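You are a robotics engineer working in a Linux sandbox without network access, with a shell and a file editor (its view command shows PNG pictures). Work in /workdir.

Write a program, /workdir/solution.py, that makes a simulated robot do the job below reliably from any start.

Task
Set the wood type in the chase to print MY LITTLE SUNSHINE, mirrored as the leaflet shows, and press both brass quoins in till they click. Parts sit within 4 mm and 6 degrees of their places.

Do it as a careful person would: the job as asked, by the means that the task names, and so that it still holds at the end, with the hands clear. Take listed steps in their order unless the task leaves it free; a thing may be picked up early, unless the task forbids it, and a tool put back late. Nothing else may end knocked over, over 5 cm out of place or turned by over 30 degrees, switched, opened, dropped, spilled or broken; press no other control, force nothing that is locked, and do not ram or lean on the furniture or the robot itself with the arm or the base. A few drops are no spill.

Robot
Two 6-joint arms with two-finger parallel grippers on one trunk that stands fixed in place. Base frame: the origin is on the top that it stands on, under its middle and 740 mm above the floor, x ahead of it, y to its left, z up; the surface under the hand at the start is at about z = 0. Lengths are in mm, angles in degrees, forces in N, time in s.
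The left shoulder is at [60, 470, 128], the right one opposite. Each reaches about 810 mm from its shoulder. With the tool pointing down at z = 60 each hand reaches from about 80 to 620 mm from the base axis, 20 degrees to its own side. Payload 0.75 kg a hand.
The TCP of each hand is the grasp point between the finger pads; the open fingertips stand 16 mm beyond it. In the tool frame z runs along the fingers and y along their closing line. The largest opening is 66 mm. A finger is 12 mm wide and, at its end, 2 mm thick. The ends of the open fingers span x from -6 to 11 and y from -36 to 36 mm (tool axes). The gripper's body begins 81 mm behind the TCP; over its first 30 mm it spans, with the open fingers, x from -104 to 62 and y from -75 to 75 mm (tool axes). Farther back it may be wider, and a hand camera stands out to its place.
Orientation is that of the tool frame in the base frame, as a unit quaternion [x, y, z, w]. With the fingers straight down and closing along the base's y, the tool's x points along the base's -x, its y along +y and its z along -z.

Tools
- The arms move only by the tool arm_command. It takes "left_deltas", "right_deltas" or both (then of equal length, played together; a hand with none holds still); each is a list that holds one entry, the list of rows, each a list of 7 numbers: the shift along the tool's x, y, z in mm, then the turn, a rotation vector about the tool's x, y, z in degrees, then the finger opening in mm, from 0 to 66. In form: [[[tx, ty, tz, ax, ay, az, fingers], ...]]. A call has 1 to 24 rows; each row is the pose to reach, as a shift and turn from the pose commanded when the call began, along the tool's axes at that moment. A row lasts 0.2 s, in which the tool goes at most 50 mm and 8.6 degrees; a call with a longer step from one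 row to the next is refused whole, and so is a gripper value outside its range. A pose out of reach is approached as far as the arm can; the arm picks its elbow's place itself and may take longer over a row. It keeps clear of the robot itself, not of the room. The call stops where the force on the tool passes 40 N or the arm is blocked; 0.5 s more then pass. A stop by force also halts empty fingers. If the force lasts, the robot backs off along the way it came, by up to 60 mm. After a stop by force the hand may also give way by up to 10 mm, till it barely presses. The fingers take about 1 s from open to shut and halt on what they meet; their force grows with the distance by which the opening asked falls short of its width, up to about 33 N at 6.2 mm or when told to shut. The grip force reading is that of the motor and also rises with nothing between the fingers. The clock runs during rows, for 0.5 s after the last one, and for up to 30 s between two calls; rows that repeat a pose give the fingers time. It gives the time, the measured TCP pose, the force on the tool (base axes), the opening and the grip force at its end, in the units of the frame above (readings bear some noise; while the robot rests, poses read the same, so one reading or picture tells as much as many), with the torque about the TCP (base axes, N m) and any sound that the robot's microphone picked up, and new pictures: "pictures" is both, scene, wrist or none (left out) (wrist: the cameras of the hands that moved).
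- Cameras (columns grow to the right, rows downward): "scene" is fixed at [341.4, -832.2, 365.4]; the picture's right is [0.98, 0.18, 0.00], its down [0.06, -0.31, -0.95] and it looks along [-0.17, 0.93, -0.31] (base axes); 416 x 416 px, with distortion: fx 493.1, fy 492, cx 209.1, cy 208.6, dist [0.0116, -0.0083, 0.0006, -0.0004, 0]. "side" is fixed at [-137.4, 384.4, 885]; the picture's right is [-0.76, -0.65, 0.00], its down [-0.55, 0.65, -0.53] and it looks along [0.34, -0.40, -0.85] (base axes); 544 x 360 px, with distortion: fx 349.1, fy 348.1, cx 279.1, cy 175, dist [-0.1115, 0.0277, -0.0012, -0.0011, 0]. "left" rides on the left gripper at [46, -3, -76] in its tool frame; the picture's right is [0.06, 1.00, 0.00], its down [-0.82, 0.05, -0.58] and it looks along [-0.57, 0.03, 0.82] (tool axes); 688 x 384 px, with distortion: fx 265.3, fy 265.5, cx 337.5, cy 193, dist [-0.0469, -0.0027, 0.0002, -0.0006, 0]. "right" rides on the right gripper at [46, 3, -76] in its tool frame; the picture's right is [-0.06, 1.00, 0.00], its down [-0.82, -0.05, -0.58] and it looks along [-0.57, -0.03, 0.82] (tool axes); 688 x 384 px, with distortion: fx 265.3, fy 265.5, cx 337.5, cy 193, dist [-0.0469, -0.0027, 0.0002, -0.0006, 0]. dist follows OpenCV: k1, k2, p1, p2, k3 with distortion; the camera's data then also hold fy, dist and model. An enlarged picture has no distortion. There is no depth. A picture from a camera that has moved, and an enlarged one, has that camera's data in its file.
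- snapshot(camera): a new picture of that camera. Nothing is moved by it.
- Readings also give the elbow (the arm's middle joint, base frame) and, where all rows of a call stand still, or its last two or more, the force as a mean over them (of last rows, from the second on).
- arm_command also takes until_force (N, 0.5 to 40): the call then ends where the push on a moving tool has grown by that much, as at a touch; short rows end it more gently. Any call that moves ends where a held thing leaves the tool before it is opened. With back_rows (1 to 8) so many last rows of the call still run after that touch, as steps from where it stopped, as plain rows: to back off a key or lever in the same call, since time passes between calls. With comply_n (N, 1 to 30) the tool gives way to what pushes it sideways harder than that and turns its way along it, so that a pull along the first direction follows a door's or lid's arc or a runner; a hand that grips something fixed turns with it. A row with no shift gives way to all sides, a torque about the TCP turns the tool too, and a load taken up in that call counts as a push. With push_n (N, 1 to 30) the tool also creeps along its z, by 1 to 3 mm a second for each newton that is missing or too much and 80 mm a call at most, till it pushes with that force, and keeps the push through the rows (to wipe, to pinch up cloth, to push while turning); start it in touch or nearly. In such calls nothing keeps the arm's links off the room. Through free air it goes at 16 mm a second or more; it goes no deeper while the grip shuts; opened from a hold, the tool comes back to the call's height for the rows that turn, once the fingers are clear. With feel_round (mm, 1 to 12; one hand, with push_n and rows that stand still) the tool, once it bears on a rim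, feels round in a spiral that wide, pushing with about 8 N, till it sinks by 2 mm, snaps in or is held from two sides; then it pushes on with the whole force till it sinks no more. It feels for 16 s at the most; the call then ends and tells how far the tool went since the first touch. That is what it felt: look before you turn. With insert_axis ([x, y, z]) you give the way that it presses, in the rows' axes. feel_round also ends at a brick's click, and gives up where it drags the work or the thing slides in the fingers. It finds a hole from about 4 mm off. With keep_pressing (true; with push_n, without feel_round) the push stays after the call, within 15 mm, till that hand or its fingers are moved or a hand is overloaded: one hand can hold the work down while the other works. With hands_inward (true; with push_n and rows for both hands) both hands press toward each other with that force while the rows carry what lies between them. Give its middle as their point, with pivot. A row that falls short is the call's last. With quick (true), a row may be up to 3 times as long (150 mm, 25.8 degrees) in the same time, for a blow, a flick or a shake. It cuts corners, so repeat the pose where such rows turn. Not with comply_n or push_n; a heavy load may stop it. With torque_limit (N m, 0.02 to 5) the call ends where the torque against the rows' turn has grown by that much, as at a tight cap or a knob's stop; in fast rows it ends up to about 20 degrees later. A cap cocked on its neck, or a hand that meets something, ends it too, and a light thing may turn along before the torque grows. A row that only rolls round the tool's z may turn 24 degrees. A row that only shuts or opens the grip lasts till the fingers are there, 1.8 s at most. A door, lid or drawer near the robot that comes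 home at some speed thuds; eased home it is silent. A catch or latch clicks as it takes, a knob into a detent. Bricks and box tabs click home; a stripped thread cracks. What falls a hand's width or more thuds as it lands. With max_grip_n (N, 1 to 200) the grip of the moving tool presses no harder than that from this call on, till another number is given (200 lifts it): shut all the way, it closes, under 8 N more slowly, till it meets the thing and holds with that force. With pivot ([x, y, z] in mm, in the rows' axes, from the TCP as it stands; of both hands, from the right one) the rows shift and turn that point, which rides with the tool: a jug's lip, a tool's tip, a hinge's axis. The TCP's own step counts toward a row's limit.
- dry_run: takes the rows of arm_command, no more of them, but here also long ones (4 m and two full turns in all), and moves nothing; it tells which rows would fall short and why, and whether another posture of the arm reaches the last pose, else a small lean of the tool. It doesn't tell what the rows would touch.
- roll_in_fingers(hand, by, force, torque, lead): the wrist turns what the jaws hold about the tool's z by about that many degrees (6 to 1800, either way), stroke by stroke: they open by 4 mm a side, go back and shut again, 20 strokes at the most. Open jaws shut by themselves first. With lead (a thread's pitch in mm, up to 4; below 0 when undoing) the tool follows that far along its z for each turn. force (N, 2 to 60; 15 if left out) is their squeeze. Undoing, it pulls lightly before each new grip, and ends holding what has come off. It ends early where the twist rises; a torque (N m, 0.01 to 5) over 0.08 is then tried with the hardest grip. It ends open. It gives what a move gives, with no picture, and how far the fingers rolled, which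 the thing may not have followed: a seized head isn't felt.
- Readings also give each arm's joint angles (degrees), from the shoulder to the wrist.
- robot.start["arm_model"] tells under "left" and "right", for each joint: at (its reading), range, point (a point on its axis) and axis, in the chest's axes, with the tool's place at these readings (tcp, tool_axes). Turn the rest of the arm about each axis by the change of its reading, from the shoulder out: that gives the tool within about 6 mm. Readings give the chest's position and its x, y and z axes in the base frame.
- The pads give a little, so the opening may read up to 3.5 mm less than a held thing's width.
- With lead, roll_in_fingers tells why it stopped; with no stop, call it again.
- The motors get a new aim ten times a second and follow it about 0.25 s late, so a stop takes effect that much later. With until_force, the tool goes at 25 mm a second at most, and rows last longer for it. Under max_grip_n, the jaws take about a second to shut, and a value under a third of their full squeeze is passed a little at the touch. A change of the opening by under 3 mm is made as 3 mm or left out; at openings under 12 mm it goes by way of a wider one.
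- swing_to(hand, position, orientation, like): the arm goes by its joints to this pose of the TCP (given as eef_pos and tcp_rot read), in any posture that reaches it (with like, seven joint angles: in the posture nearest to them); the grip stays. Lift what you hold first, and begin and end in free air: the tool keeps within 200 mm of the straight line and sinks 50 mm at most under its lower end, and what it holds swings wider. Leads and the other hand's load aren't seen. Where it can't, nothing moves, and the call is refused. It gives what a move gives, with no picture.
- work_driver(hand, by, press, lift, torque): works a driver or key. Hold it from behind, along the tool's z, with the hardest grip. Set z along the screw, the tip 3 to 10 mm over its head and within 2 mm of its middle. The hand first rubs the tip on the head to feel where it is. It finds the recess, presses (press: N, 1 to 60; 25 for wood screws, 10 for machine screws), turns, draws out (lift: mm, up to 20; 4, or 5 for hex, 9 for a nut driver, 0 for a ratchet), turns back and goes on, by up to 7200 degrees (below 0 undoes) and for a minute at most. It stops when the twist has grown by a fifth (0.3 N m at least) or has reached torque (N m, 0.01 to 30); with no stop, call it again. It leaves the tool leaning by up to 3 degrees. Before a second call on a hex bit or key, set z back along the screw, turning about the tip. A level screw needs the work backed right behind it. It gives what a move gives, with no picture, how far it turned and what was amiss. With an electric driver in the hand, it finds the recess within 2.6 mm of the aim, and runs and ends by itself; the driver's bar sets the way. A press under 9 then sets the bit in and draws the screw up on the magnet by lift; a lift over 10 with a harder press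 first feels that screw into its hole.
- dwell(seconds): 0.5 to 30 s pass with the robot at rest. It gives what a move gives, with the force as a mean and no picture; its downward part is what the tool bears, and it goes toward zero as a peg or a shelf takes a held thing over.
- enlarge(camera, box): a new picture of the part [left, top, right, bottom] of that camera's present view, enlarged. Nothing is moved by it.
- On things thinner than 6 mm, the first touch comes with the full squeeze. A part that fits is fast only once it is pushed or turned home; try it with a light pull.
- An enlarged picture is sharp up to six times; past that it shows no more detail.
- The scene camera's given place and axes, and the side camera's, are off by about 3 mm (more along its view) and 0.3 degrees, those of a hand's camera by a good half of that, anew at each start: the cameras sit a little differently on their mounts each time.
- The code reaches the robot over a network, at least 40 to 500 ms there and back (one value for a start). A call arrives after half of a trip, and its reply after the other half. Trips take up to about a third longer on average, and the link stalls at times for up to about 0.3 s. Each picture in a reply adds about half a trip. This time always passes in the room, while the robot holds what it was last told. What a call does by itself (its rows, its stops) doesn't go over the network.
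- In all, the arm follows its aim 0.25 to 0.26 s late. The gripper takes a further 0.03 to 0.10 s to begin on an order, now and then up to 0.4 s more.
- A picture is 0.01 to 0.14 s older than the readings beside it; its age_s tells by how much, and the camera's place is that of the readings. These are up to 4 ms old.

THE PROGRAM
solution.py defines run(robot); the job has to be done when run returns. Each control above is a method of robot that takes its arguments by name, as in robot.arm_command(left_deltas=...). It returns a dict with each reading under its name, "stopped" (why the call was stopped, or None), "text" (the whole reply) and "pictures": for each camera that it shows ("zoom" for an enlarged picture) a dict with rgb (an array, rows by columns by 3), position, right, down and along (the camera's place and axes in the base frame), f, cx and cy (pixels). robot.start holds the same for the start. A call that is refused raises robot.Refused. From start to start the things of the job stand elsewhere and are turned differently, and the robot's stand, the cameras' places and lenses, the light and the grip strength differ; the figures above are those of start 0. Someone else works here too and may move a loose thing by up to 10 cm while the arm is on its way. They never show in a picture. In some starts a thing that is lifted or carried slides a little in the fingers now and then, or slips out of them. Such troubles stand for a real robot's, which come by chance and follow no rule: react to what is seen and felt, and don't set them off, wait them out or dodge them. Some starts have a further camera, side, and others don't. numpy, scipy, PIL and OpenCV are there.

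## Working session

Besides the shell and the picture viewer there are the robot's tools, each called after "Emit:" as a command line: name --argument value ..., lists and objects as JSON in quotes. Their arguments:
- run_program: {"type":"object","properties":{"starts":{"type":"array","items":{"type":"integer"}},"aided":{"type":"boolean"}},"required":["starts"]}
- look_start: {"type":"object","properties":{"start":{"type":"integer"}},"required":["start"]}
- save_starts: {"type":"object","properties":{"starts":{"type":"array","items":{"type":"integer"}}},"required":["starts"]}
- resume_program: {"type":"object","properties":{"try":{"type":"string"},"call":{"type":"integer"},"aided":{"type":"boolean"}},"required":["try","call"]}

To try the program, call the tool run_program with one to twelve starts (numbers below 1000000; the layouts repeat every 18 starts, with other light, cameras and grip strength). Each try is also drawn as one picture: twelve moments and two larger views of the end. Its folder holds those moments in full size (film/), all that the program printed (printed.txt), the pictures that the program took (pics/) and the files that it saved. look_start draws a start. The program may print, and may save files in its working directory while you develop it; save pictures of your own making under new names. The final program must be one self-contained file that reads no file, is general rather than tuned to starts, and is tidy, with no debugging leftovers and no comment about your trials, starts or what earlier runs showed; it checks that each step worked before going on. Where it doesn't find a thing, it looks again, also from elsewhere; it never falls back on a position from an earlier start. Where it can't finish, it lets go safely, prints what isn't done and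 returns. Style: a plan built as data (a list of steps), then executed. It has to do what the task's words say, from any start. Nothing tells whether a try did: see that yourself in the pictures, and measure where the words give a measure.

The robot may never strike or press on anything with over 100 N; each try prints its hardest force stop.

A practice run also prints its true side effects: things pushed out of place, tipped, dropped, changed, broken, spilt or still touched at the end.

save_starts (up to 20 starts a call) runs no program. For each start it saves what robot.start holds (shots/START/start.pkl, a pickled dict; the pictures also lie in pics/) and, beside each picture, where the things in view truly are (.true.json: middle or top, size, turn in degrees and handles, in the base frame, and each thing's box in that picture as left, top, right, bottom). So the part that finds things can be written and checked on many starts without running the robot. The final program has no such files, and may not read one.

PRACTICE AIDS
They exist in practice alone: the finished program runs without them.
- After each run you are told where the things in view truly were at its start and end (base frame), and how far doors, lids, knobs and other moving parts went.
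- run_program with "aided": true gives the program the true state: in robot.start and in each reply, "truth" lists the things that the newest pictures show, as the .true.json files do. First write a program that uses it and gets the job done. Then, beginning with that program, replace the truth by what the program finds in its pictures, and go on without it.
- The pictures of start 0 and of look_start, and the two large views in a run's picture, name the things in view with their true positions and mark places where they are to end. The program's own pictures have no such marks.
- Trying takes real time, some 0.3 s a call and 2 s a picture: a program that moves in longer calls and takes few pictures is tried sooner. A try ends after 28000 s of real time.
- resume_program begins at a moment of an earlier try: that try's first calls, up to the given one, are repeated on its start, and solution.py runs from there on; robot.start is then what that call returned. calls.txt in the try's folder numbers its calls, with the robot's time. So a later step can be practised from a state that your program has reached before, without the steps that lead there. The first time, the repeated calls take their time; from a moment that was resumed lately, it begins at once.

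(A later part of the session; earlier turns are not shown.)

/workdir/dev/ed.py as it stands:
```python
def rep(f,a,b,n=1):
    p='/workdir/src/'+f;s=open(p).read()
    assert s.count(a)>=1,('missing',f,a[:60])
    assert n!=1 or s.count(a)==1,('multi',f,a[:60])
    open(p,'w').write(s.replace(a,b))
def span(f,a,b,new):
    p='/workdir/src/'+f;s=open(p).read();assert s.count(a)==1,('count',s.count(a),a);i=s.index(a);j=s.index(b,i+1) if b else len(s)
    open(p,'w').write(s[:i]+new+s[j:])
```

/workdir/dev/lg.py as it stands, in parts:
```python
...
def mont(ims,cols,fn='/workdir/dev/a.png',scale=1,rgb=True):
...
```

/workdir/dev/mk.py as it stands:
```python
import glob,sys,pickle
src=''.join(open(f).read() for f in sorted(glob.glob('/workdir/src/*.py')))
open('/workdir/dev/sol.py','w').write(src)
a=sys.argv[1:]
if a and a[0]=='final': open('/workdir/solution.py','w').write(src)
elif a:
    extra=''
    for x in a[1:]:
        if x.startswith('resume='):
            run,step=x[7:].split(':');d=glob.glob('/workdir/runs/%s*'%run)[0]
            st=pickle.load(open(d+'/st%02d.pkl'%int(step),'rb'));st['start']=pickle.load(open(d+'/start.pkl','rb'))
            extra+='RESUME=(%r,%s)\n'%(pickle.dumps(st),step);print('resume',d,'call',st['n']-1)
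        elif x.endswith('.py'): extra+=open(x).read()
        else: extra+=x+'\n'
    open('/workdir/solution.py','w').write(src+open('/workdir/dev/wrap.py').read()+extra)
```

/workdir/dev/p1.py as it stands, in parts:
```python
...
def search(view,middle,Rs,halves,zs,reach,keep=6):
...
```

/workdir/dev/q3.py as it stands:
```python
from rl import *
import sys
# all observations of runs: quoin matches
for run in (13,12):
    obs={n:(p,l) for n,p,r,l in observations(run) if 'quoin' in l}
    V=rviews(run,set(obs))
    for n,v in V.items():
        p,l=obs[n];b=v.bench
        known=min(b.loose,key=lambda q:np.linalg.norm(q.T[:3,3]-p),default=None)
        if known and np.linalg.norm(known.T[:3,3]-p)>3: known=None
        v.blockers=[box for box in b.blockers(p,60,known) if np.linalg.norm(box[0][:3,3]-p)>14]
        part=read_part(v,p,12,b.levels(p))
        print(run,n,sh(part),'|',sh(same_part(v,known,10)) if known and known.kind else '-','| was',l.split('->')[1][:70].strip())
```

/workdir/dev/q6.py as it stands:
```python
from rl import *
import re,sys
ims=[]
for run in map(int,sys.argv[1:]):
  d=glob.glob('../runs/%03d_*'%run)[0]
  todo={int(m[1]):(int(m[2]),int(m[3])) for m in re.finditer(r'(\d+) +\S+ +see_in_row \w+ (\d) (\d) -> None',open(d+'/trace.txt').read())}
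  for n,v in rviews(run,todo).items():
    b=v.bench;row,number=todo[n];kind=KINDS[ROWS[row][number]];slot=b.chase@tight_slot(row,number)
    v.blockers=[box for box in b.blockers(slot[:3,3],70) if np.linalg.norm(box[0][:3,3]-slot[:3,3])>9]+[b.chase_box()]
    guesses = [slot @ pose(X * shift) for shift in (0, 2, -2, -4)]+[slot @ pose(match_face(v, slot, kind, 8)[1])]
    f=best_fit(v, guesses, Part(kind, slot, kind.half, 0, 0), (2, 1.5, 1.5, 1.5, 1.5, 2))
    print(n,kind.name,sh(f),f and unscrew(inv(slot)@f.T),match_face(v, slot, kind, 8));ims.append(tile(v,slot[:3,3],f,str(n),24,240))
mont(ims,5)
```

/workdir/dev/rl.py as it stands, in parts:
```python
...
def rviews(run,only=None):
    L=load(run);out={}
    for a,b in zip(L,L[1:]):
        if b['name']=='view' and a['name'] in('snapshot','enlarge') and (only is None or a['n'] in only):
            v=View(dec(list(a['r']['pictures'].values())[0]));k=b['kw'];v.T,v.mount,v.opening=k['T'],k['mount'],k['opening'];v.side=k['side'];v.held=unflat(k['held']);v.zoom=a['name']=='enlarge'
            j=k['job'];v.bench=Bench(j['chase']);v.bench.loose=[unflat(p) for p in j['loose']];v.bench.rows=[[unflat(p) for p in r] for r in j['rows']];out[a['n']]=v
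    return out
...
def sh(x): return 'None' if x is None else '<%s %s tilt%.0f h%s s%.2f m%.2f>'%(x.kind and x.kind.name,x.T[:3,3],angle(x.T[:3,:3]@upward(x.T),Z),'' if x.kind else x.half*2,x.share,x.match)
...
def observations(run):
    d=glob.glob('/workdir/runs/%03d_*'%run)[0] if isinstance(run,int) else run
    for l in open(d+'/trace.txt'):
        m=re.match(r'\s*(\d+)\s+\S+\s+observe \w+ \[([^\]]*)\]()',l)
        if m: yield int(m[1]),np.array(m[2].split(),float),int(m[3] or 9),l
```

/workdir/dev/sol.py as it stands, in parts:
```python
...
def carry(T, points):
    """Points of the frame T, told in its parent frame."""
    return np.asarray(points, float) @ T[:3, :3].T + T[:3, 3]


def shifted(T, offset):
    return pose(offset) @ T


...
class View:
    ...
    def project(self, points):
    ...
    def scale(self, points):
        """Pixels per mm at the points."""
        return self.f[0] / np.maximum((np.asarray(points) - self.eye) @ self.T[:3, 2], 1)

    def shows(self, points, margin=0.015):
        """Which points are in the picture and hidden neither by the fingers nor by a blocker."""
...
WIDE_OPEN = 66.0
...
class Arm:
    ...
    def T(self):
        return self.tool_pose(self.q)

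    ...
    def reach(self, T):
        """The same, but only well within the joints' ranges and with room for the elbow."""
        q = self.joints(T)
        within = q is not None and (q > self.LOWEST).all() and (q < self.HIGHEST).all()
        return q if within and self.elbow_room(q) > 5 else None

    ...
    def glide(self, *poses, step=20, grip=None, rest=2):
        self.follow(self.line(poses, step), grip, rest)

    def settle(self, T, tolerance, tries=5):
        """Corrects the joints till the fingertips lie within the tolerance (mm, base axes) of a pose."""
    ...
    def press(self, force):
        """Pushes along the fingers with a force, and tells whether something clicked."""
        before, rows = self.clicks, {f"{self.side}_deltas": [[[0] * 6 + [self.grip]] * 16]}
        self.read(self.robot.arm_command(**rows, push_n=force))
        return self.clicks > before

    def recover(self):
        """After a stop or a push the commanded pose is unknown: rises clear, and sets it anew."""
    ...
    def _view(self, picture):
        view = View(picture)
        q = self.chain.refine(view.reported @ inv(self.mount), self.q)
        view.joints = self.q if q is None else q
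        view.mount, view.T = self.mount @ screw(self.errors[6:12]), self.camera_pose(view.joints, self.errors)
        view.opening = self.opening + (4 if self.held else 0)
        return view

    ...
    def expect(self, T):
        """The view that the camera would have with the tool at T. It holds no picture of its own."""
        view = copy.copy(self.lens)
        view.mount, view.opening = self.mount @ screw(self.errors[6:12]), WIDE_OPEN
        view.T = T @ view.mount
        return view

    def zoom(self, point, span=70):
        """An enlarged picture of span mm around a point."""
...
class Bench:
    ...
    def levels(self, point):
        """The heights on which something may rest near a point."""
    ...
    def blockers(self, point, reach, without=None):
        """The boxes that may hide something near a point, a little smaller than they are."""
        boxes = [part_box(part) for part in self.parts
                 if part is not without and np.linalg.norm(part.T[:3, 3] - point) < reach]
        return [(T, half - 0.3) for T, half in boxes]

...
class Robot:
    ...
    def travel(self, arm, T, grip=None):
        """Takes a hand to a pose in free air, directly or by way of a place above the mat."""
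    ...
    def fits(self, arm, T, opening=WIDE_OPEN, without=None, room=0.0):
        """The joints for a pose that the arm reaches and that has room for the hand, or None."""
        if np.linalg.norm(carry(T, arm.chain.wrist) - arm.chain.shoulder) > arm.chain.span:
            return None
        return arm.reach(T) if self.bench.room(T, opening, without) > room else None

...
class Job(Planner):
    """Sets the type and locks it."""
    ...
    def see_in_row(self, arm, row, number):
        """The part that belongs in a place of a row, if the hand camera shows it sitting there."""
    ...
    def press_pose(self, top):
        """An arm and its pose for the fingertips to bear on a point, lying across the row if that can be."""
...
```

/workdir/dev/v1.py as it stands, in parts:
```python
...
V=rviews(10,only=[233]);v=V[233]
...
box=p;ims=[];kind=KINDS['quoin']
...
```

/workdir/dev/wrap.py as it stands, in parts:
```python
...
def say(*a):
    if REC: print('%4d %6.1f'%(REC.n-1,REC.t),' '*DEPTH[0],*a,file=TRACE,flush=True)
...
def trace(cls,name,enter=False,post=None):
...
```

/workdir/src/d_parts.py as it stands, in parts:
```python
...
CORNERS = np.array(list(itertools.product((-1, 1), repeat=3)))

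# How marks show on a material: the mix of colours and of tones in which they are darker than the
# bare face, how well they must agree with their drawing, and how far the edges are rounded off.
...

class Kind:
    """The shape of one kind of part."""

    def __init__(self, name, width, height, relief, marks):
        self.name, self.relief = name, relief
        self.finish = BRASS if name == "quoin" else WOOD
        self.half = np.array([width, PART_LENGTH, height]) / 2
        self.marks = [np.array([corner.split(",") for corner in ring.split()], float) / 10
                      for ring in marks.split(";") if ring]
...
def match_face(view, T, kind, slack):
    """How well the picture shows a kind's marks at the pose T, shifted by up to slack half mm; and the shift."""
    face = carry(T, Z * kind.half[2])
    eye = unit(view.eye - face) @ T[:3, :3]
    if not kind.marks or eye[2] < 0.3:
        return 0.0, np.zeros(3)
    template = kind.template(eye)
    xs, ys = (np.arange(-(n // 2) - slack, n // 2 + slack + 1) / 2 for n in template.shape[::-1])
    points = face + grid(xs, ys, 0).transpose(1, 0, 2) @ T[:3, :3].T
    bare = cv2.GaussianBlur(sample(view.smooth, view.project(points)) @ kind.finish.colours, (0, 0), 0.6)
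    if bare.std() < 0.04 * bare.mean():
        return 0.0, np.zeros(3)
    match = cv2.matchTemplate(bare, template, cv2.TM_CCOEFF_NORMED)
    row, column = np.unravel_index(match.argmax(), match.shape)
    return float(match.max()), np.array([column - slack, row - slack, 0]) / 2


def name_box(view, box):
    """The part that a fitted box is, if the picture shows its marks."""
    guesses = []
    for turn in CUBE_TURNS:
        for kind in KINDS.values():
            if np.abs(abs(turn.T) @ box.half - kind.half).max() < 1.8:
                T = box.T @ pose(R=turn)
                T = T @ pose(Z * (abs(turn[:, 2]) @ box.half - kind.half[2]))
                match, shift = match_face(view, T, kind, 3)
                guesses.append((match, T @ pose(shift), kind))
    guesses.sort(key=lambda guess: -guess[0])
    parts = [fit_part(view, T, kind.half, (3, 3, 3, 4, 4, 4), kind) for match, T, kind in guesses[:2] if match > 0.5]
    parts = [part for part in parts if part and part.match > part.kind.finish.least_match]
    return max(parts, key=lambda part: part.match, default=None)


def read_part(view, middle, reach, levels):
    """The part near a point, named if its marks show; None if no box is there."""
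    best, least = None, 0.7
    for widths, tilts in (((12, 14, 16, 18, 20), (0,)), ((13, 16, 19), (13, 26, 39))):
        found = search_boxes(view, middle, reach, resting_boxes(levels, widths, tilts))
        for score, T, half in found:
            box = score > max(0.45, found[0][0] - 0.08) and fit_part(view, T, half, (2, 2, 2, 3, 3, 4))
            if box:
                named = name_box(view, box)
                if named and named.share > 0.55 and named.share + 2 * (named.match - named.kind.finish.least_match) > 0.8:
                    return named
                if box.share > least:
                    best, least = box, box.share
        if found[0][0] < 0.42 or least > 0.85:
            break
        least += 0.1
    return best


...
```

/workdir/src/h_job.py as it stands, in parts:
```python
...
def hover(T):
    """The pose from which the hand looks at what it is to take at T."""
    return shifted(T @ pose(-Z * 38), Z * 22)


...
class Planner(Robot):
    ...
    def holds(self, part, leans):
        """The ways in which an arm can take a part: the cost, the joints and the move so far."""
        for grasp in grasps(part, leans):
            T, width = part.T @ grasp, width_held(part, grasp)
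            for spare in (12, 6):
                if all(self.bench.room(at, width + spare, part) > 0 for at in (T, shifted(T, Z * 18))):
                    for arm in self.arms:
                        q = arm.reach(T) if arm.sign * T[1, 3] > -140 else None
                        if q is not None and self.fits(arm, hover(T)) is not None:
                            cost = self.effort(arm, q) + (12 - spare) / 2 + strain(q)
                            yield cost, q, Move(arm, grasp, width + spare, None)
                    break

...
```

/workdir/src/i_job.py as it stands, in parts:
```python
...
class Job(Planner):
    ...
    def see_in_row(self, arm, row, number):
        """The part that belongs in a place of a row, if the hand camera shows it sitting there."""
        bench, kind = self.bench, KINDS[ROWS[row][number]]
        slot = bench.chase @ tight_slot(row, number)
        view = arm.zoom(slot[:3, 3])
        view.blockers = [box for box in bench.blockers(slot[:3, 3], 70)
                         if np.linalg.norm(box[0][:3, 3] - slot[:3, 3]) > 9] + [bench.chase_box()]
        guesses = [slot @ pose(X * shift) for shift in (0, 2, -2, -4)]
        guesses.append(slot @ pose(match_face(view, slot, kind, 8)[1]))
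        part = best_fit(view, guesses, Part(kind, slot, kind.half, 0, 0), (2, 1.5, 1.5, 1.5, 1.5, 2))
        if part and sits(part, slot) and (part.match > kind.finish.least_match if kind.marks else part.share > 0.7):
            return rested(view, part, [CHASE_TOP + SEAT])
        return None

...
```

View /workdir/dev/a.png

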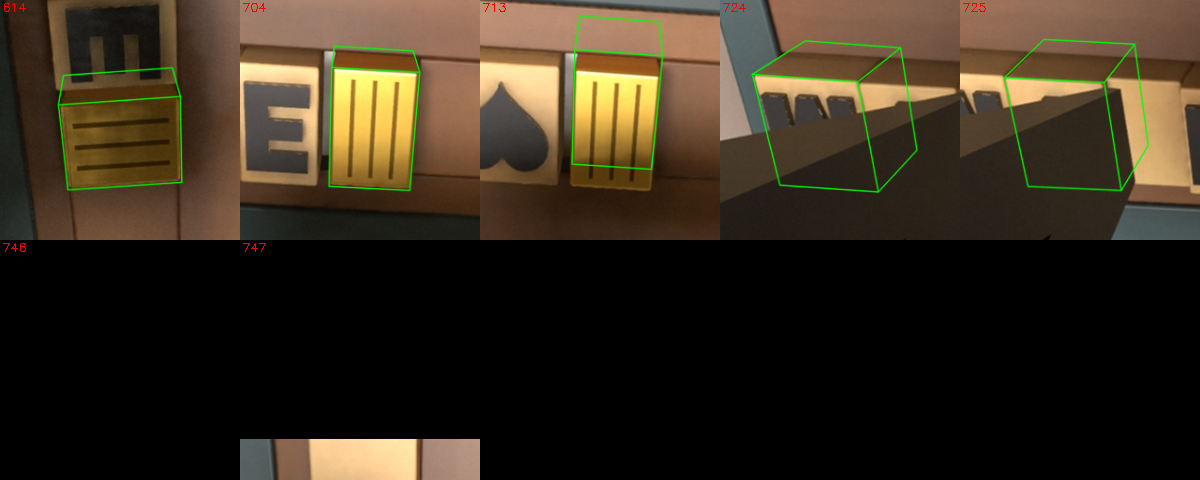

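```bash
cd /workdir/dev; cat > e1.py <<'E'
from ed import *
span('d_parts.py','# How marks show on a material','class Kind','''# How marks show on a material: the mix of colours and of tones in which they are darker than the bare
# face, over how many mm reflections change its brightness, and how far its edges are rounded off.
Finish = namedtuple("Finish", "colours tones sheen bevel")
WOOD = Finish(np.float32([1, 0, -0.7]), np.float32([0.5, 1.5, 1.5]), None, 0.14)
BRASS = Finish(np.float32([0, 1, 0]), np.float32([1, 0, 0]), 1.2, 0.28)
LEAST_MATCH = 0.8


''')
rep('d_parts.py','part.kind.finish.least_match','LEAST_MATCH')
rep('d_parts.py','named.kind.finish.least_match','LEAST_MATCH')
rep('i_job.py','kind.finish.least_match','LEAST_MATCH')
rep('d_parts.py','''    if bare.std() < 0.04 * bare.mean():''','''    if kind.finish.sheen:
        bare, template = (image / (cv2.GaussianBlur(image, (0, 0), 2 * kind.finish.sheen) + 1) for image in (bare, template))
    if bare.std() < (0.02 if kind.finish.sheen else 0.07) * bare.mean():''')
rep('h_job.py','''                        if q is not None and self.fits(arm, hover(T)) is not None:
''','''                        if q is not None and self.fits(arm, hover(T)) is not None and arm.reach(shifted(T, Z * 48)) is not None:
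''')
rep('i_job.py','''        view = arm.zoom(slot[:3, 3])
        view.blockers = [box''','''        if arm.expect(arm.T).shows(carry(slot, CORNERS * kind.half)).mean() < 0.6:
            return None
        view = arm.zoom(slot[:3, 3])
        view.blockers = [box''')
E
python e1.py; python mk.py; python q6.py 15 | head -3;  python q3.py | grep -v '<None.*m0.00> | <quoin'; cat > q7.py <<'E'
from rl import *
import sys,re
for run in sys.argv[1:]:
    d=glob.glob('/workdir/runs/%s*'%run)[0]
    obs={n:(p,l) for n,p,r,l in observations(d)}
    same=0
    for n,v in rviews(d,set(obs)).items():
        p,l=obs[n];b=v.bench
        v.blockers=[box for box in b.blockers(p,60) if np.linalg.norm(box[0][:3,3]-p)>14]
        part=read_part(v,p,14,b.levels(p));was=re.search(r'-> \(<?(\w+)',l)[1];m=re.search(r'm([\d.]+)> V',l)
        now=part.kind.name if part and part.kind else 'None'
        if (now!=was and not(m and float(m[1])<.5)) or now=='quoin': print(run,n,sh(part),'| was',l.split('->')[1][:70].strip())
        else: same+=1
    print(run,'same',same)
E
(python q7.py 006_start10 009 > o1.txt 2>&1 &  python q7.py 011 015 005_start4 > o2.txt 2>&1; wait); cat o1.txt o2.txt
```

```text
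614 quoin <quoin [262.5  50.6  23.1] tilt1 h s0.82 m0.95> [-0.5 -0.1  3.1 -0.2 -1.3  0.4] (0.8368995189666748, array([-1.5, -0.5,  0. ]))
704 quoin <quoin [262.   52.3  19.5] tilt1 h s0.70 m0.96> [-2.2 -0.6 -0.5  0.7 -0.9  0.2] (0.9279671311378479, array([-2.5, -1. ,  0. ]))
713 quoin <quoin [214.   59.4  20.1] tilt0 h s0.61 m0.95> [-2.7 -0.5  0.1 -0.1 -0.2 -0.2] (0.8438196778297424, array([-2.5, -0.5,  0. ]))
13 583 <quoin [359.8 -40.7  15.1] tilt0 h s0.89 m0.95> | - | was (<quoin [359.8 -40.8  15.1] tilt90 yaw-148 h s0.93 m0.84> V)
13 590 <quoin [358.7  42.1  15.3] tilt1 h s0.80 m0.98> | - | was (<quoin [358.7  41.6  15. ] tilt90 yaw-151 h s0.77 m0.84> V)
13 610 <quoin [399.   80.7  15.6] tilt1 h s1.00 m0.86> | <quoin [399.   80.7  15.6] tilt1 h s1.00 m0.86> | was (<quoin [397.1  79.5  16.7] tilt0 yaw-60 h s1.00 m0.93> V)
13 612 <quoin [400.7  81.7  14.7] tilt1 h s0.92 m0.97> | <quoin [400.7  81.7  14.7] tilt1 h s0.95 m0.97> | was (<quoin [400.2  81.4  16.4] tilt0 yaw121 h s0.95 m0.89> V)
13 633 <quoin [262.6  51.6  19.9] tilt3 h s0.68 m0.95> | - | was (<quoin [262.6  51.6  19.9] tilt0 yaw1 h s0.73 m0.81> V)
13 635 <None [261.5  63.3  19.1] tilt5 h[22.  22.5 17. ] s0.89 m0.00> | None | was (<None [262.4  66.2  18.2] tilt0 yaw-179 h[18.9 22.1 15.1] s0.86 m0.0
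12 60 <quoin [386.5  34.5  14.9] tilt1 h s0.85 m0.90> | - | was (<quoin [386.4  34.5  15. ] tilt90 yaw-143 h s0.85 m0.88> V)
12 111 <quoin [438.6  48.7  13.5] tilt1 h s0.78 m0.94> | - | was (<quoin [439.2  49.9  14.7] tilt90 yaw97 h s0.80 m0.72> V)
Traceback (most recent call last):
  File "/workdir/dev/q7.py", line 5, in <module>
    obs={n:(p,l) for n,p,r,l in observations(d)}
                                ~~~~~~~~~~~~^^^
  File "/workdir/dev/rl.py", line 28, in observations
    for l in open(d+'/trace.txt'):
             ~~~~^^^^^^^^^^^^^^^^
FileNotFoundError: [Errno 2] No such file or directory: '/workdir/runs/006_start10/trace.txt'
011 289 <None [264.2 -64.1  41.6] tilt3 h[19.2 21.7 17.6] s0.97 m0.00> | was (<Y [263.7 -66.9  23.2] tilt2 yaw0 h s0.97 m0.91> V)
011 316 <None [263.6 -68.9  28.4] tilt2 h[21.1 23.6 19.6] s0.92 m0.00> | was (<Y [263.4 -67.2  23.2] tilt2 yaw0 h s0.92 m0.90> V)
011 345 <None [262.8 -71.6  19.2] tilt13 h[19.2 22.8 13.2] s1.00 m0.00> | was (<Y [263.1 -67.4  22.4] tilt3 yaw2 h s0.89 m0.90> V)
011 379 <None [262.6 -70.1  28.2] tilt4 h[21.4 24.3 15.9] s0.79 m0.00> | was (<Y [261.8 -68.3  22.9] tilt1 yaw0 h s0.89 m0.89> V)
011 435 <None [261.8 -69.1  28. ] tilt4 h[21.3 23.3 16.7] s0.90 m0.00> | was (<Y [261.9 -67.7  22.2] tilt1 yaw1 h s0.92 m0.93> V)
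011 526 <None [260.8 -66.3  24.4] tilt6 h[17.8 21.6 15.5] s0.70 m0.00> | was (<Y [261.  -66.9  19.6] tilt1 yaw-0 h s0.70 m0.99> V)
011 534 <quoin [438.3  48.1  11.9] tilt1 h s0.88 m0.94> | was (<None [439.9  50.9  15. ] tilt2 yaw96 h[19.5 21.8 15.5] s0.91 m0.00>
011 691 <quoin [438.3  48.1  11.9] tilt1 h s0.89 m0.93> | was (<None [439.8  50.6  14.8] tilt2 yaw96 h[19.5 21.8 15.5] s0.93 m0.00>
011 same 94
015 593 <quoin [419.2 -38.1  15.6] tilt2 h s0.84 m0.88> | was (<quoin [417.1 -38.1  16.7] tilt0 yaw-90 h s0.84 m0.71> V)
015 596 <quoin [423.1 -37.   14.8] tilt1 h s0.90 m0.97> | was (<quoin [422.5 -37.   16.6] tilt0 yaw91 h s0.92 m0.96> V)
015 678 <quoin [361.2  39.1  16.7] tilt0 h s1.00 m0.92> | was (<quoin [361.2  38.7  16.9] tilt0 yaw-179 h s1.00 m0.93> V)
015 682 <quoin [360.9  41.8  13.4] tilt1 h s0.84 m0.96> | was (<quoin [360.9  42.6  16.3] tilt0 yaw-180 h s0.84 m0.91> V)
015 same 8
Traceback (most recent call last):
  File "/workdir/dev/q7.py", line 5, in <module>
    obs={n:(p,l) for n,p,r,l in observations(d)}
                                ~~~~~~~~~~~~^^^
  File "/workdir/dev/rl.py", line 28, in observations
    for l in open(d+'/trace.txt'):
             ~~~~^^^^^^^^^^^^^^^^
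FileNotFoundError: [Errno 2] No such file or directory: '/workdir/runs/005_start4/trace.txt'
```

```bash
cd /workdir/dev; python mk.py dev
```

```text
(no output)
```

Emit:
run_program --starts '[24,28,35]'

```text
start 24: the program ran to its end; ended at 1168 s after 725 calls; force stops 0; side effects: none; picture: runs/016_start24/film.png
truly, at the start (base frame, mm): letter m type block middle [192.0, -315.0, 19.0], turned 1.0 degrees; letter y type block middle [356.0, 5.0, 19.0], turned 59.0 degrees; blank spacing block middle [7.0, -99.0, 10.0], turned -84.0 degrees; letter l type block middle [268.0, 317.0, 19.0], turned -36.0 degrees; letter i type block middle [243.0, 359.0, 12.0], turned -155.0 degrees; letter t type block middle [326.0, -269.0, 19.0], turned 145.0 degrees; letter t type block middle [420.0, 201.0, 19.0], turned 93.0 degrees; letter l type block middle [206.0, 132.0, 19.0], turned -81.0 degrees; letter e type block middle [423.0, -31.0, 19.0], turned 26.0 degrees; letter s type block middle [422.0, -86.0, 19.0], turned 168.0 degrees; letter u type block middle [178.0, 247.0, 19.0], turned 25.0 degrees; letter n type block middle [241.0, -360.0, 12.0], turned 144.0 degrees; letter s type block middle [383.0, -39.0, 19.0], turned 51.0 degrees; letter h type block middle [398.0, 337.0, 19.0], turned -72.0 degrees; letter i type block middle [430.0, 135.0, 19.0], turned -4.0 degrees; letter n type block middle [267.0, -134.0, 19.0], turned 94.0 degrees
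truly, at the end (base frame, mm): letter m type block middle [276.0, -95.0, 22.0], turned -90.0 degrees; letter y type block middle [276.0, -76.0, 22.0], turned -90.0 degrees; blank spacing block middle [276.0, -60.0, 20.0], turned -90.0 degrees; letter l type block middle [277.0, 12.0, 22.0], turned -90.0 degrees; letter i type block middle [228.0, -18.0, 22.0], turned -90.0 degrees; letter t type block middle [277.0, -19.0, 22.0], turned -90.0 degrees; letter t type block middle [277.0, -3.0, 22.0], turned -90.0 degrees; letter l type block middle [276.0, -46.0, 22.0], turned -90.0 degrees; letter e type block middle [277.0, 26.0, 22.0], turned -90.0 degrees; letter s type block middle [228.0, -49.0, 22.0], turned -90.0 degrees; letter u type block middle [228.0, -81.0, 22.0], turned -90.0 degrees; letter n type block middle [228.0, -4.0, 22.0], turned 90.0 degrees; letter s type block middle [228.0, -97.0, 22.0], turned 90.0 degrees; letter h type block middle [229.0, -33.0, 22.0], turned 90.0 degrees; letter i type block middle [277.0, -33.0, 22.0], turned -90.0 degrees; letter n type block middle [228.0, -65.0, 22.0], turned -90.0 degrees
A move was stopped and is begun anew: out of reach
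Not done (the quoin didn't click): press the quoin of row 1 in; press the quoin of row 2 in; proofread; take the hands clear

start 28: the program ran to its end; ended at 2173 s after 1338 calls; force stops 0; side effects: none; picture: runs/016_start28/film.png
truly, at the start (base frame, mm): letter m type block middle [330.0, -352.0, 15.0], turned -153.0 degrees; letter y type block middle [407.0, -52.0, 19.0], turned 90.0 degrees; blank spacing block middle [276.0, -328.0, 17.0], turned 52.0 degrees; letter l type block middle [231.0, 368.0, 11.0], turned 13.0 degrees; letter i type block middle [414.0, 231.0, 19.0], turned 162.0 degrees; letter t type block middle [265.0, -233.0, 19.0], turned -149.0 degrees; letter t type block middle [414.0, 178.0, 19.0], turned -14.0 degrees; letter l type block middle [209.0, 179.0, 19.0], turned -15.0 degrees; letter e type block middle [381.0, 74.0, 19.0], turned 43.0 degrees; letter s type block middle [351.0, -200.0, 19.0], turned -25.0 degrees; letter u type block middle [167.0, 109.0, 19.0], turned -82.0 degrees; letter n type block middle [328.0, -273.0, 19.0], turned -160.0 degrees; letter s type block middle [464.0, -137.0, 19.0], turned -135.0 degrees; letter h type block middle [168.0, 162.0, 19.0], turned -19.0 degrees; letter i type block middle [456.0, 23.0, 19.0], turned -58.0 degrees; letter n type block middle [118.0, -160.0, 12.0], turned 42.0 degrees
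truly, at the end (base frame, mm): letter m type block middle [275.0, -93.0, 22.0], turned -90.0 degrees; letter y type block middle [275.0, -74.0, 22.0], turned -90.0 degrees; blank spacing block middle [275.0, -58.0, 20.0], turned 90.0 degrees; letter l type block middle [276.0, 14.0, 22.0], turned -90.0 degrees; letter i type block middle [228.0, -16.0, 22.0], turned 90.0 degrees; letter t type block middle [276.0, -17.0, 22.0], turned -90.0 degrees; letter t type block middle [276.0, -1.0, 22.0], turned -90.0 degrees; letter l type block middle [276.0, -44.0, 22.0], turned -90.0 degrees; letter e type block middle [276.0, 28.0, 22.0], turned -90.0 degrees; letter s type block middle [228.0, -95.0, 22.0], turned -90.0 degrees; letter u type block middle [228.0, -79.0, 22.0], turned -90.0 degrees; letter n type block middle [228.0, -2.0, 22.0], turned 90.0 degrees; letter s type block middle [227.0, -47.0, 22.0], turned -90.0 degrees; letter h type block middle [228.0, -31.0, 22.0], turned -90.0 degrees; letter i type block middle [276.0, -31.0, 22.0], turned -90.0 degrees; letter n type block middle [227.0, -63.0, 22.0], turned -90.0 degrees
All steps are done.

start 35: the program ran to its end; ended at 592 s after 357 calls; force stops 0; side effects: none; picture: runs/016_start35/film.png
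truly, at the start (base frame, mm): letter m type block middle [84.0, -321.0, 10.0], turned -80.0 degrees; letter y type block middle [383.0, -35.0, 19.0], turned 77.0 degrees; blank spacing block middle [-34.0, -122.0, 10.0], turned 82.0 degrees; letter l type block middle [252.0, 285.0, 19.0], turned -25.0 degrees; letter i type block middle [181.0, 160.0, 19.0], turned 111.0 degrees; letter t type block middle [286.0, -279.0, 19.0], turned -2.0 degrees; letter t type block middle [300.0, -150.0, 19.0], turned 100.0 degrees; letter l type block middle [327.0, 357.0, 7.0], turned -131.0 degrees; letter e type block middle [405.0, -93.0, 19.0], turned 40.0 degrees; letter s type block middle [255.0, -173.0, 19.0], turned -1.0 degrees; letter u type block middle [119.0, 235.0, 19.0], turned 29.0 degrees; letter n type block middle [327.0, -282.0, 19.0], turned -134.0 degrees; letter s type block middle [401.0, -135.0, 19.0], turned -35.0 degrees; letter h type block middle [196.0, 328.0, 19.0], turned -163.0 degrees; letter i type block middle [417.0, 118.0, 19.0], turned 120.0 degrees; letter n type block middle [98.0, -176.0, 15.0], turned -48.0 degrees
truly, at the end (base frame, mm): letter m type block middle [84.0, -321.0, 10.0], turned -80.0 degrees; letter y type block middle [383.0, -35.0, 19.0], turned 77.0 degrees; blank spacing block middle [-34.0, -122.0, 10.0], turned 82.0 degrees; letter l type block middle [252.0, 285.0, 19.0], turned -25.0 degrees; letter i type block middle [181.0, 160.0, 19.0], turned 111.0 degrees; letter t type block middle [286.0, -279.0, 19.0], turned -2.0 degrees; letter t type block middle [300.0, -150.0, 19.0], turned 100.0 degrees; letter l type block middle [327.0, 357.0, 7.0], turned -131.0 degrees; letter e type block middle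 [405.0, -93.0, 19.0], turned 40.0 degrees; letter s type block middle [255.0, -173.0, 19.0], turned -1.0 degrees; letter u type block middle [119.0, 235.0, 19.0], turned 29.0 degrees; letter n type block middle [327.0, -282.0, 19.0], turned -134.0 degrees; letter s type block middle [401.0, -135.0, 19.0], turned -35.0 degrees; letter h type block middle [196.0, 328.0, 19.0], turned -163.0 degrees; letter i type block middle [417.0, 118.0, 19.0], turned 120.0 degrees; letter n type block middle [98.0, -176.0, 15.0], turned -48.0 degrees
Not done (the M didn't go into its place): set M in row 1; set Y in row 1; set blank in row 1; set L in row 1; set I in row 1; set T in row 1; set T in row 1; set L in row 1; set E in row 1; set S in row 2; set U in row 2; set N in row 2; set S in row 2; set H in row 2; set I in row 2; set N in row 2; set E in row 2; set heart in row 2; look over the type; set the quoin of row 1; set the quoin of row 2; press the quoin of row 1 in; press the quoin of row 2 in; proofread; take the hands clear
```

```bash
cd /workdir/dev; cat > tr.sh <<'E'
#!/bin/bash
# tr.sh RUNDIR [from to] : compact trace
f=$(ls -d /workdir/runs/$1*)/trace.txt
awk -v a=${2:-0} -v b=${3:-99999} '$1+0>=a && $1+0<=b' $f | sed -E 's/tilt/t/g; s/yaw/y/g; s/ +/ /g; s/\[ /[/g; s/ \]/]/g; s/ h s/ s/g; s/ V\)/)/; s/^ ?([0-9]+) [0-9.]+ /\1 /; s/-0\./0./g; s/\.([] ])/\1/g' | if [ -n "$4" ]; then cat; else grep -v -e ' settle ' -e ' glide ' -e ' pick <' -e ' put_down' -e ' let_go' -e ' set_part' -e 'pick -> True' -e ' insert <' -e 'check_set' ; fi | sed -E 's/observe (\w+) \[[^]]*\] (<[^>]*>)?.*-> /obs \1 /; s/next_move (<\w+)[^>]*> T[^]]*\]/next \1/; s/measure_held \w+ -> None/held/; s/see_chase \w+ -> T[^]]*\]/chase/' | cut -c1-${W:-170}
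E
chmod +x tr.sh; grep -h "=== step" ../runs/016_start24/trace.txt | awk '{printf "%s:%s/%s ",$5,$1,$NF}'; echo; tail -n 4 ../runs/016_start2[48]/trace.txt | grep -e end -e loose; ./tr.sh 016_start24 | tail -n 50
```

```text
0:0/0 1:52/89 2:125/177 3:145/206 4:167/239 5:216/305 6:237/338 7:255/367 8:278/405 9:300/445 10:319/474 11:342/509 12:362/537 13:384/571 14:408/608 15:432/643 16:455/683 17:474/715 18:496/752 19:519/788 20:540/830 21:571/864 22:616/966 23:682/1102 
 725 1168.0  end wall 1374
 725 1168.0  loose <A [318.8 214.   17.7] tilt0 yaw3 h s0.96 m0.97>
 725 1168.0  loose <R [378.3 269.4  17.8] tilt0 yaw-4 h s0.90 m0.98>
 725 1168.0  loose <O [378.4 160.   17.6] tilt0 yaw-178 h s0.87 m0.98>
1338 2173.3  loose <O [383.  160.5  18. ] tilt0 yaw-178 h s0.93 m0.98>
1338 2173.3  loose <A [323.2 215.7  18. ] tilt0 yaw2 h s0.86 m0.97>
1338 2173.3  loose <R [382.9 271.3  18.2] tilt0 yaw-4 h s0.81 m0.98>
1338 2173.3  loose <None [ 299.8 -100.5   16.9] tilt0 yaw90 h[20.4 22.2 13.8] s0.81 m0.00>
571 next <quoin -> <right ax[0 -1 0] z[0.8 0 0.7] o34 site[372.2 -25.9 17]> 
575 obs right (<quoin [379.3 -101.2 14.4] t90 y116 s0.81 m0.00>) 
585 held <quoin [3.2 0.8 21.7] t102 y-90 s0.92 m0.00> rot[0.1 -12.2 0] 
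593 obs right (<quoin [371.8 -25.2 16.9] t0 y30 s0.87 m0.97>) 
593 next <quoin -> <right ax[0 -1 0] z[0 0 -1] o34 siteNone> 
595 obs right (<quoin [371 -23.4 16.3] t0 y-150 s0.68 m0.94>) 
606 held <quoin [2 0.8 12.5] t179 y-90 s0.80 m0.93> rot[0.8 0.1 0] 
607 chase d[0.4 0.1 0.9 0.5 0.8 0.2] 
616 see_in_row right 0 9 -> <quoin [274.4 46.1 20.6] t0 y1 s1.00 m0.95> 
616 === step 22 set the quoin of row 2 wall 966
616 next <quoin -> <right ax[0 1 0] z[0.9 0 0.3] o34 site[372.3 -85.9 15]> 
618 obs right (<quoin [357.2 -223.7 9.6] t90 y132 s1.00 m0.00>) 
626 held <quoin [1.7 0.8 14.9] t117 y90 s0.97 m0.00> rot[0.2 -27.3 0.1] 
631 clear_hand
631 recover
633 next <quoin -> <left ax[0 -1 0] z[0.7 0 0.8] o34 site[372.2 -25.9 17]> 
637 obs left (<quoin [374.1 -81.8 14.8] t90 y179 s0.98 m0.97>) 
649 held <quoin [1.4 0.3 21.2] t137 y-90 s0.92 m0.94> rot[1.1 -42.8 0] 
658 obs left (<quoin [372.8 -25.2 16.2] t0 y150 s0.87 m0.96>) 
658 next <quoin -> <right ax[0 1 0] z[0 0 -1] o34 siteNone> 
661 obs right (<quoin [372 -26.6 16.7] t0 y150 s0.97 m0.97>) 
672 held <quoin [0.1 0.6 17.3] t179 y90 s0.84 m0.87> rot[0.2 0.8 0.3] 
673 chase d[0.5 0.1 1.1 0 0.1 0.1] 
682 see_in_row right 1 9 -> <quoin [226.9 53.9 20.6] t0 y0 s1.00 m0.87> 
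682 === step 23 press the quoin of row 1 in wall 1102
682 lock 0
686 see_in_row left 0 9 -> <quoin [274.2 47.1 20.1] t0 y1 s0.70 m0.96> 
691 press 14 -> False tip[274.3 45.2 29.1] F[2.6, -3.5, 19.8] 
692 press 22 -> False tip[274.5 44.3 29.2] F[1.0, -4.6, 27.1] 
693 press 28 -> False tip[274.7 43.4 29.5] F[0.4, -4.6, 33.2] 
694 press 30 -> False tip[274.9 42.9 29.5] F[-1.0, 2.2, 36.5] 
694 recover
699 see_in_row left 0 9 -> <quoin [274.7 45.4 20.4] t0 y1 s0.81 m0.95> 
704 press 14 -> False tip[275.7 42.3 29.2] F[2.4, -3.6, 19.0] 
705 press 22 -> False tip[276.1 41.6 29.1] F[0.1, -1.8, 27.2] 
706 press 28 -> False tip[276.5 40.2 29.3] F[0.8, -2.7, 34.6] 
707 press 30 -> False tip[276.5 39.7 29.2] F[-1.1, -2.6, 36.5] 
707 recover
712 see_in_row left 0 9 -> <quoin [275.9 44.9 20.1] t0 y1 s0.67 m0.96> 
717 press 14 -> False tip[276 42.2 29] F[2.2, -4.2, 19.3] 
718 press 22 -> False tip[276.5 41 29.1] F[1.3, -1.7, 27.0] 
719 press 28 -> False tip[276.6 40.1 29.3] F[-1.5, 0.3, 36.0] 
720 press 30 -> False tip[277.1 39.3 29.2] F[-1.8, 1.1, 37.0] 
720 recover
723 clear_hand
723 recover
725 end wall 1374
725 loose <A [318.8 214 17.7] t0 y3 s0.96 m0.97>
725 loose <R [378.3 269.4 17.8] t0 y-4 s0.90 m0.98>
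725 loose <O [378.4 160 17.6] t0 y-178 s0.87 m0.98>
```

```bash
cd /workdir/dev; grep -c heard ../runs/016_start24/trace.txt;  ./tr.sh 016_start24 606 616 1;  ./tr.sh 016_start24 683 694 1; grep -A3 " solve" ../runs/016_start24/trace.txt | cut -c1-200; ./tr.sh 016_start28 | grep -e press -e heard -e 'see_in_row.* 9 '; cat > v.py <<'E'
from rl import *
import sys,os
d=glob.glob('/workdir/runs/%s*'%sys.argv[1])[0];ns=list(map(int,sys.argv[2:]));V=rviews(d,ns);ims=[];S=int(os.environ.get('S',320))
for n in ns:
    if n in V:
        im=V[n].rgb.copy();im=cv2.resize(im,None,fx=S/im.shape[1],fy=S/im.shape[1],interpolation=cv2.INTER_AREA);cv2.putText(im,str(n),(5,20),0,.6,(255,0,0),2);ims.append(im)
mont(ims,min(len(ims),1280//S))
E
python v.py 016_start24 616 686 699 712
```

```text
0
606 held <quoin [2 0.8 12.5] t179 y-90 s0.80 m0.93> rot[0.8 0.1 0] 
607 chase d[0.4 0.1 0.9 0.5 0.8 0.2] 
608 glide T[275.8 53.2 60.3] -> None off[0.4 0.3 -1.2] F[1.5 6.1 3.6] w21.1 
608 settle T[275.8 53.2 60.3] (2 1.5 3) 3 -> True off[0.4 0.3 -1.2] 
609 glide T[275.5 53.1 45.3] -> None off[0.5 -1.1 -2.5] F[-1.7 -1.4 7.3] w21.1 
610 glide T[275.6 45.2 45.4] -> None off[0.7 0.4 0.4] F[13.3 29.1 0] w21.1 
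611 settle T[275.6 48.8 45.3] (1.2 0.7 2.5) 4 -> True off[0.7 0.3 0.9] 
612 glide T[275.4 48.7 37.3] T[280.9 48.7 36.3] T[277.8 48.6 31] T[275.5 48.6 30.6] -> None off[0.1 0.2 4.2] F[11.7 25.6 0] w21.1 
612 let_go right 34.000218825132784
615 glide T[273.6 48.8 49.1] T[273.6 48.8 90.1] -> None off[0 0.4 3.2] F[0.3 -1.1 -7.3] w33.9 
615 check_set right 0 <quoin [274 46.7 22.2] t1 y0 s0.80 m0.93>
616 see_in_row right 0 9 -> <quoin [274.4 46.1 20.6] t0 y1 s1.00 m0.95> 
616 === step 22 set the quoin of row 2 wall 966
616 set_part 1 9
616 next <quoin -> <right ax[0 1 0] z[0.9 0 0.3] o34 site[372.3 -85.9 15]> 
616 pick <quoin [358.1 -224.5 14.9] t90 y131 s0.90 m0.94> <right ax[0 1 0] z[0.9 0 0.3] o34 site[372.3 -85.9 15]>
686 see_in_row left 0 9 -> <quoin [274.2 47.1 20.1] t0 y1 s0.70 m0.96> 
687 glide T[277.2 47.1 76.6] -> None off[0.2 0.2 -4.4] F[-1.3 0.2 3.1] w0.0 
688 glide T[277.2 47.1 52.6] -> None off[1.2 0.1 -3] F[-1.1 0.6 3.8] w0.0 
689 settle T[277.2 47.1 52.6] (1.2 1.2 2) 4 -> True off[0.1 1 -1.7] 
690 glide T[277.2 47.1 44.6] -> None off[0.2 0.7 1.1] F[0.4 2 9] w0.0 
691 press 14 -> False tip[274.3 45.2 29.1] F[2.6, -3.5, 19.8] 
692 press 22 -> False tip[274.5 44.3 29.2] F[1.0, -4.6, 27.1] 
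693 press 28 -> False tip[274.7 43.4 29.5] F[0.4, -4.6, 33.2] 
694 press 30 -> False tip[274.9 42.9 29.5] F[-1.0, 2.2, 36.5] 
694 recover
  52  114.5  solve -> [0.4 0.3 0.4 0.7 0.6 0.6 0.5 0.2 0.4 0.4 0.5 0.3 0.7 0.2 0.8 0.8 0.4 0.3 0.6 0.3] 
[250.2  -1.   18.   -0.   -0.    0. ]
[ 0.4  0.3 -0.2 -1.1  0.  -2.7 -0.3 -0.3  3.3 -0.3 -0.  -0.  -0.  -0.3 -0.5  0.   0.  -0. ]
[-1.7 -0.1  0.6  4.4 -0.1 -0.2 -0.9 -0.7 -3.3 -0.1  0.1  0.1  0.   0.3  0.  -0.  -0.   0. ] 
1199 see_in_row left 0 9 -> <quoin [278.4 48.3 20] t0 y-0 s0.74 m0.93> 
1267 see_in_row left 1 9 -> <quoin [231.6 55.8 20] t0 y-1 s0.83 m0.94> 
1267 === step 23 press the quoin of row 1 in wall 2429
1269 see_in_row left 0 9 -> <quoin [278.5 48.8 19.8] t0 y-0 s0.74 m0.96> 
1274 press 14 -> False tip[278 46.9 29] F[2.5, -7.9, 19.4] 
1275 press 22 -> False tip[278.3 45.6 29.5] F[0.5, -1.2, 24.1] 
1276 press 28 -> False tip[278.6 44.6 29.3] F[-2.2, 1.5, 33.3] 
1277 press 30 -> False tip[278.9 44 29.3] F[-1.6, 0.5, 32.8] 
1282 see_in_row left 0 9 -> <quoin [279.4 47.8 20.2] t0 y0 s0.73 m0.95> 
1287 TEXT ['heard: snap']
1287 press 14 -> True tip[278.8 48.1 28.6] F[2.1, -4.6, 17.0] 
1290 === step 24 press the quoin of row 2 in wall 2528
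1292 see_in_row left 1 9 -> <quoin [231.3 54.8 20.3] t0 y-0 s0.73 m0.94> 
1297 TEXT ['heard: snap']
1297 press 14 -> True tip[230.6 54.9 28.5] F[0.0, 0.2, 19.7] 
1310 see_in_row left 0 9 -> <quoin [279.1 47 20.2] t0 y-0 s0.87 m0.97> 
1320 see_in_row left 1 9 -> <quoin [231.1 54.2 19.2] t0 y0 s0.91 m0.95> 
```

View /workdir/dev/a.png

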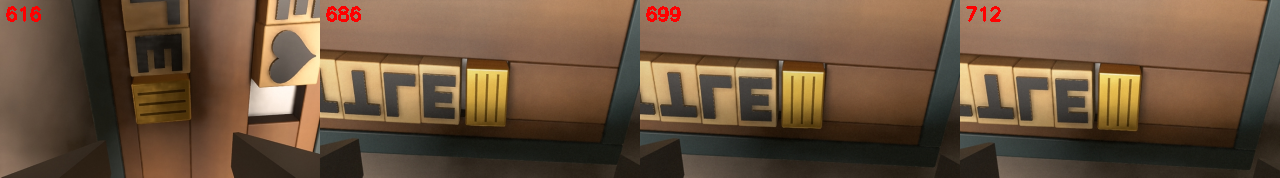

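```bash
cd /workdir/dev; cat > x1.py <<'E'
def tq(job,arm,p,tag):
    view = arm.expect(arm.T)
    half = min(max(32, view.scale(p) * 30), view.size[1] / 2 - 1)
    middle = np.clip(view.project(p), half, view.size - half - 1)
    r=job.robot.enlarge(camera=arm.side, box=[int(e) for e in np.r_[middle - half, middle + half]])
    arm._view(r['pictures']['zoom'])
    tr=r.get('truth') or []
    tr=tr.get('things',tr) if isinstance(tr,dict) else tr
    say('TRUTH',tag,[{k:v for k,v in t.items() if k not in('box','handles')} for t in tr if 'quoin' in t['name'] or 'chase' in t['name'] or 'letter e' in t['name']],[t['name'] for t in tr][:20])
def lock(self,row):
    quoin=self.bench.rows[row][-1];p=quoin.T[:3,3]
    arm,T=self.press_pose(carry(quoin.T,Z*quoin.half[2]))
    for dy in (0,2.5):
        self.travel(arm,hover(T),WIDE_OPEN)
        tq(self,arm,p,'before')
        seen=self.see_in_row(arm,row,9) or quoin
        T2=shifted(T,(seen.T-quoin.T)[:3,3]*(1,1,0)+Y*dy)
        arm.glide(shifted(T2,Z*30),grip=0,rest=6)
        arm.glide(shifted(T2,Z*6),step=12)
        arm.settle(shifted(T2,Z*6),(1.2,1.2,2),4)
        arm.glide(shifted(T2,-Z*2),step=3)
        tq(self,arm,p,'touch')
        ok=arm.press(14)
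        tq(self,arm,p,'pressed')
        arm.recover()
        if ok: break
    self.travel(arm,hover(T),WIDE_OPEN)
    tq(self,arm,p,'after')
Job.lock=lock
EDIT=lambda p:p[:25]
E
python mk.py dev resume=016_start24:23 x1.py
```

```text
resume /workdir/runs/016_start24 call 682
```

Emit:
resume_program --try "016_start24" --call 682 --aided true

```text
start 24: the program ran to its end; ended at 1131 s after 42 calls; force stops 0; side effects: none; picture: runs/017_start24/film.png
truly, at the start (base frame, mm): letter m type block middle [192.0, -315.0, 19.0], turned 1.0 degrees; letter y type block middle [356.0, 5.0, 19.0], turned 59.0 degrees; blank spacing block middle [7.0, -99.0, 10.0], turned -84.0 degrees; letter l type block middle [268.0, 317.0, 19.0], turned -36.0 degrees; letter i type block middle [243.0, 359.0, 12.0], turned -155.0 degrees; letter t type block middle [326.0, -269.0, 19.0], turned 145.0 degrees; letter t type block middle [420.0, 201.0, 19.0], turned 93.0 degrees; letter l type block middle [206.0, 132.0, 19.0], turned -81.0 degrees; letter e type block middle [423.0, -31.0, 19.0], turned 26.0 degrees; letter s type block middle [422.0, -86.0, 19.0], turned 168.0 degrees; letter u type block middle [178.0, 247.0, 19.0], turned 25.0 degrees; letter n type block middle [241.0, -360.0, 12.0], turned 144.0 degrees; letter s type block middle [383.0, -39.0, 19.0], turned 51.0 degrees; letter h type block middle [398.0, 337.0, 19.0], turned -72.0 degrees; letter i type block middle [430.0, 135.0, 19.0], turned -4.0 degrees; letter n type block middle [267.0, -134.0, 19.0], turned 94.0 degrees
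truly, at the end (base frame, mm): letter m type block middle [275.0, -92.0, 22.0], turned -90.0 degrees; letter y type block middle [274.0, -73.0, 22.0], turned -90.0 degrees; blank spacing block middle [275.0, -57.0, 20.0], turned -90.0 degrees; letter l type block middle [275.0, 15.0, 22.0], turned -90.0 degrees; letter i type block middle [227.0, -15.0, 22.0], turned -90.0 degrees; letter t type block middle [275.0, -16.0, 22.0], turned -90.0 degrees; letter t type block middle [275.0, 0.0, 22.0], turned -90.0 degrees; letter l type block middle [275.0, -43.0, 22.0], turned -90.0 degrees; letter e type block middle [275.0, 29.0, 22.0], turned -90.0 degrees; letter s type block middle [227.0, -46.0, 22.0], turned -90.0 degrees; letter u type block middle [227.0, -78.0, 22.0], turned -90.0 degrees; letter n type block middle [227.0, -1.0, 22.0], turned 90.0 degrees; letter s type block middle [226.0, -94.0, 22.0], turned 90.0 degrees; letter h type block middle [227.0, -30.0, 22.0], turned 90.0 degrees; letter i type block middle [275.0, -30.0, 22.0], turned -90.0 degrees; letter n type block middle [227.0, -62.0, 22.0], turned -90.0 degrees
All steps are done.
```

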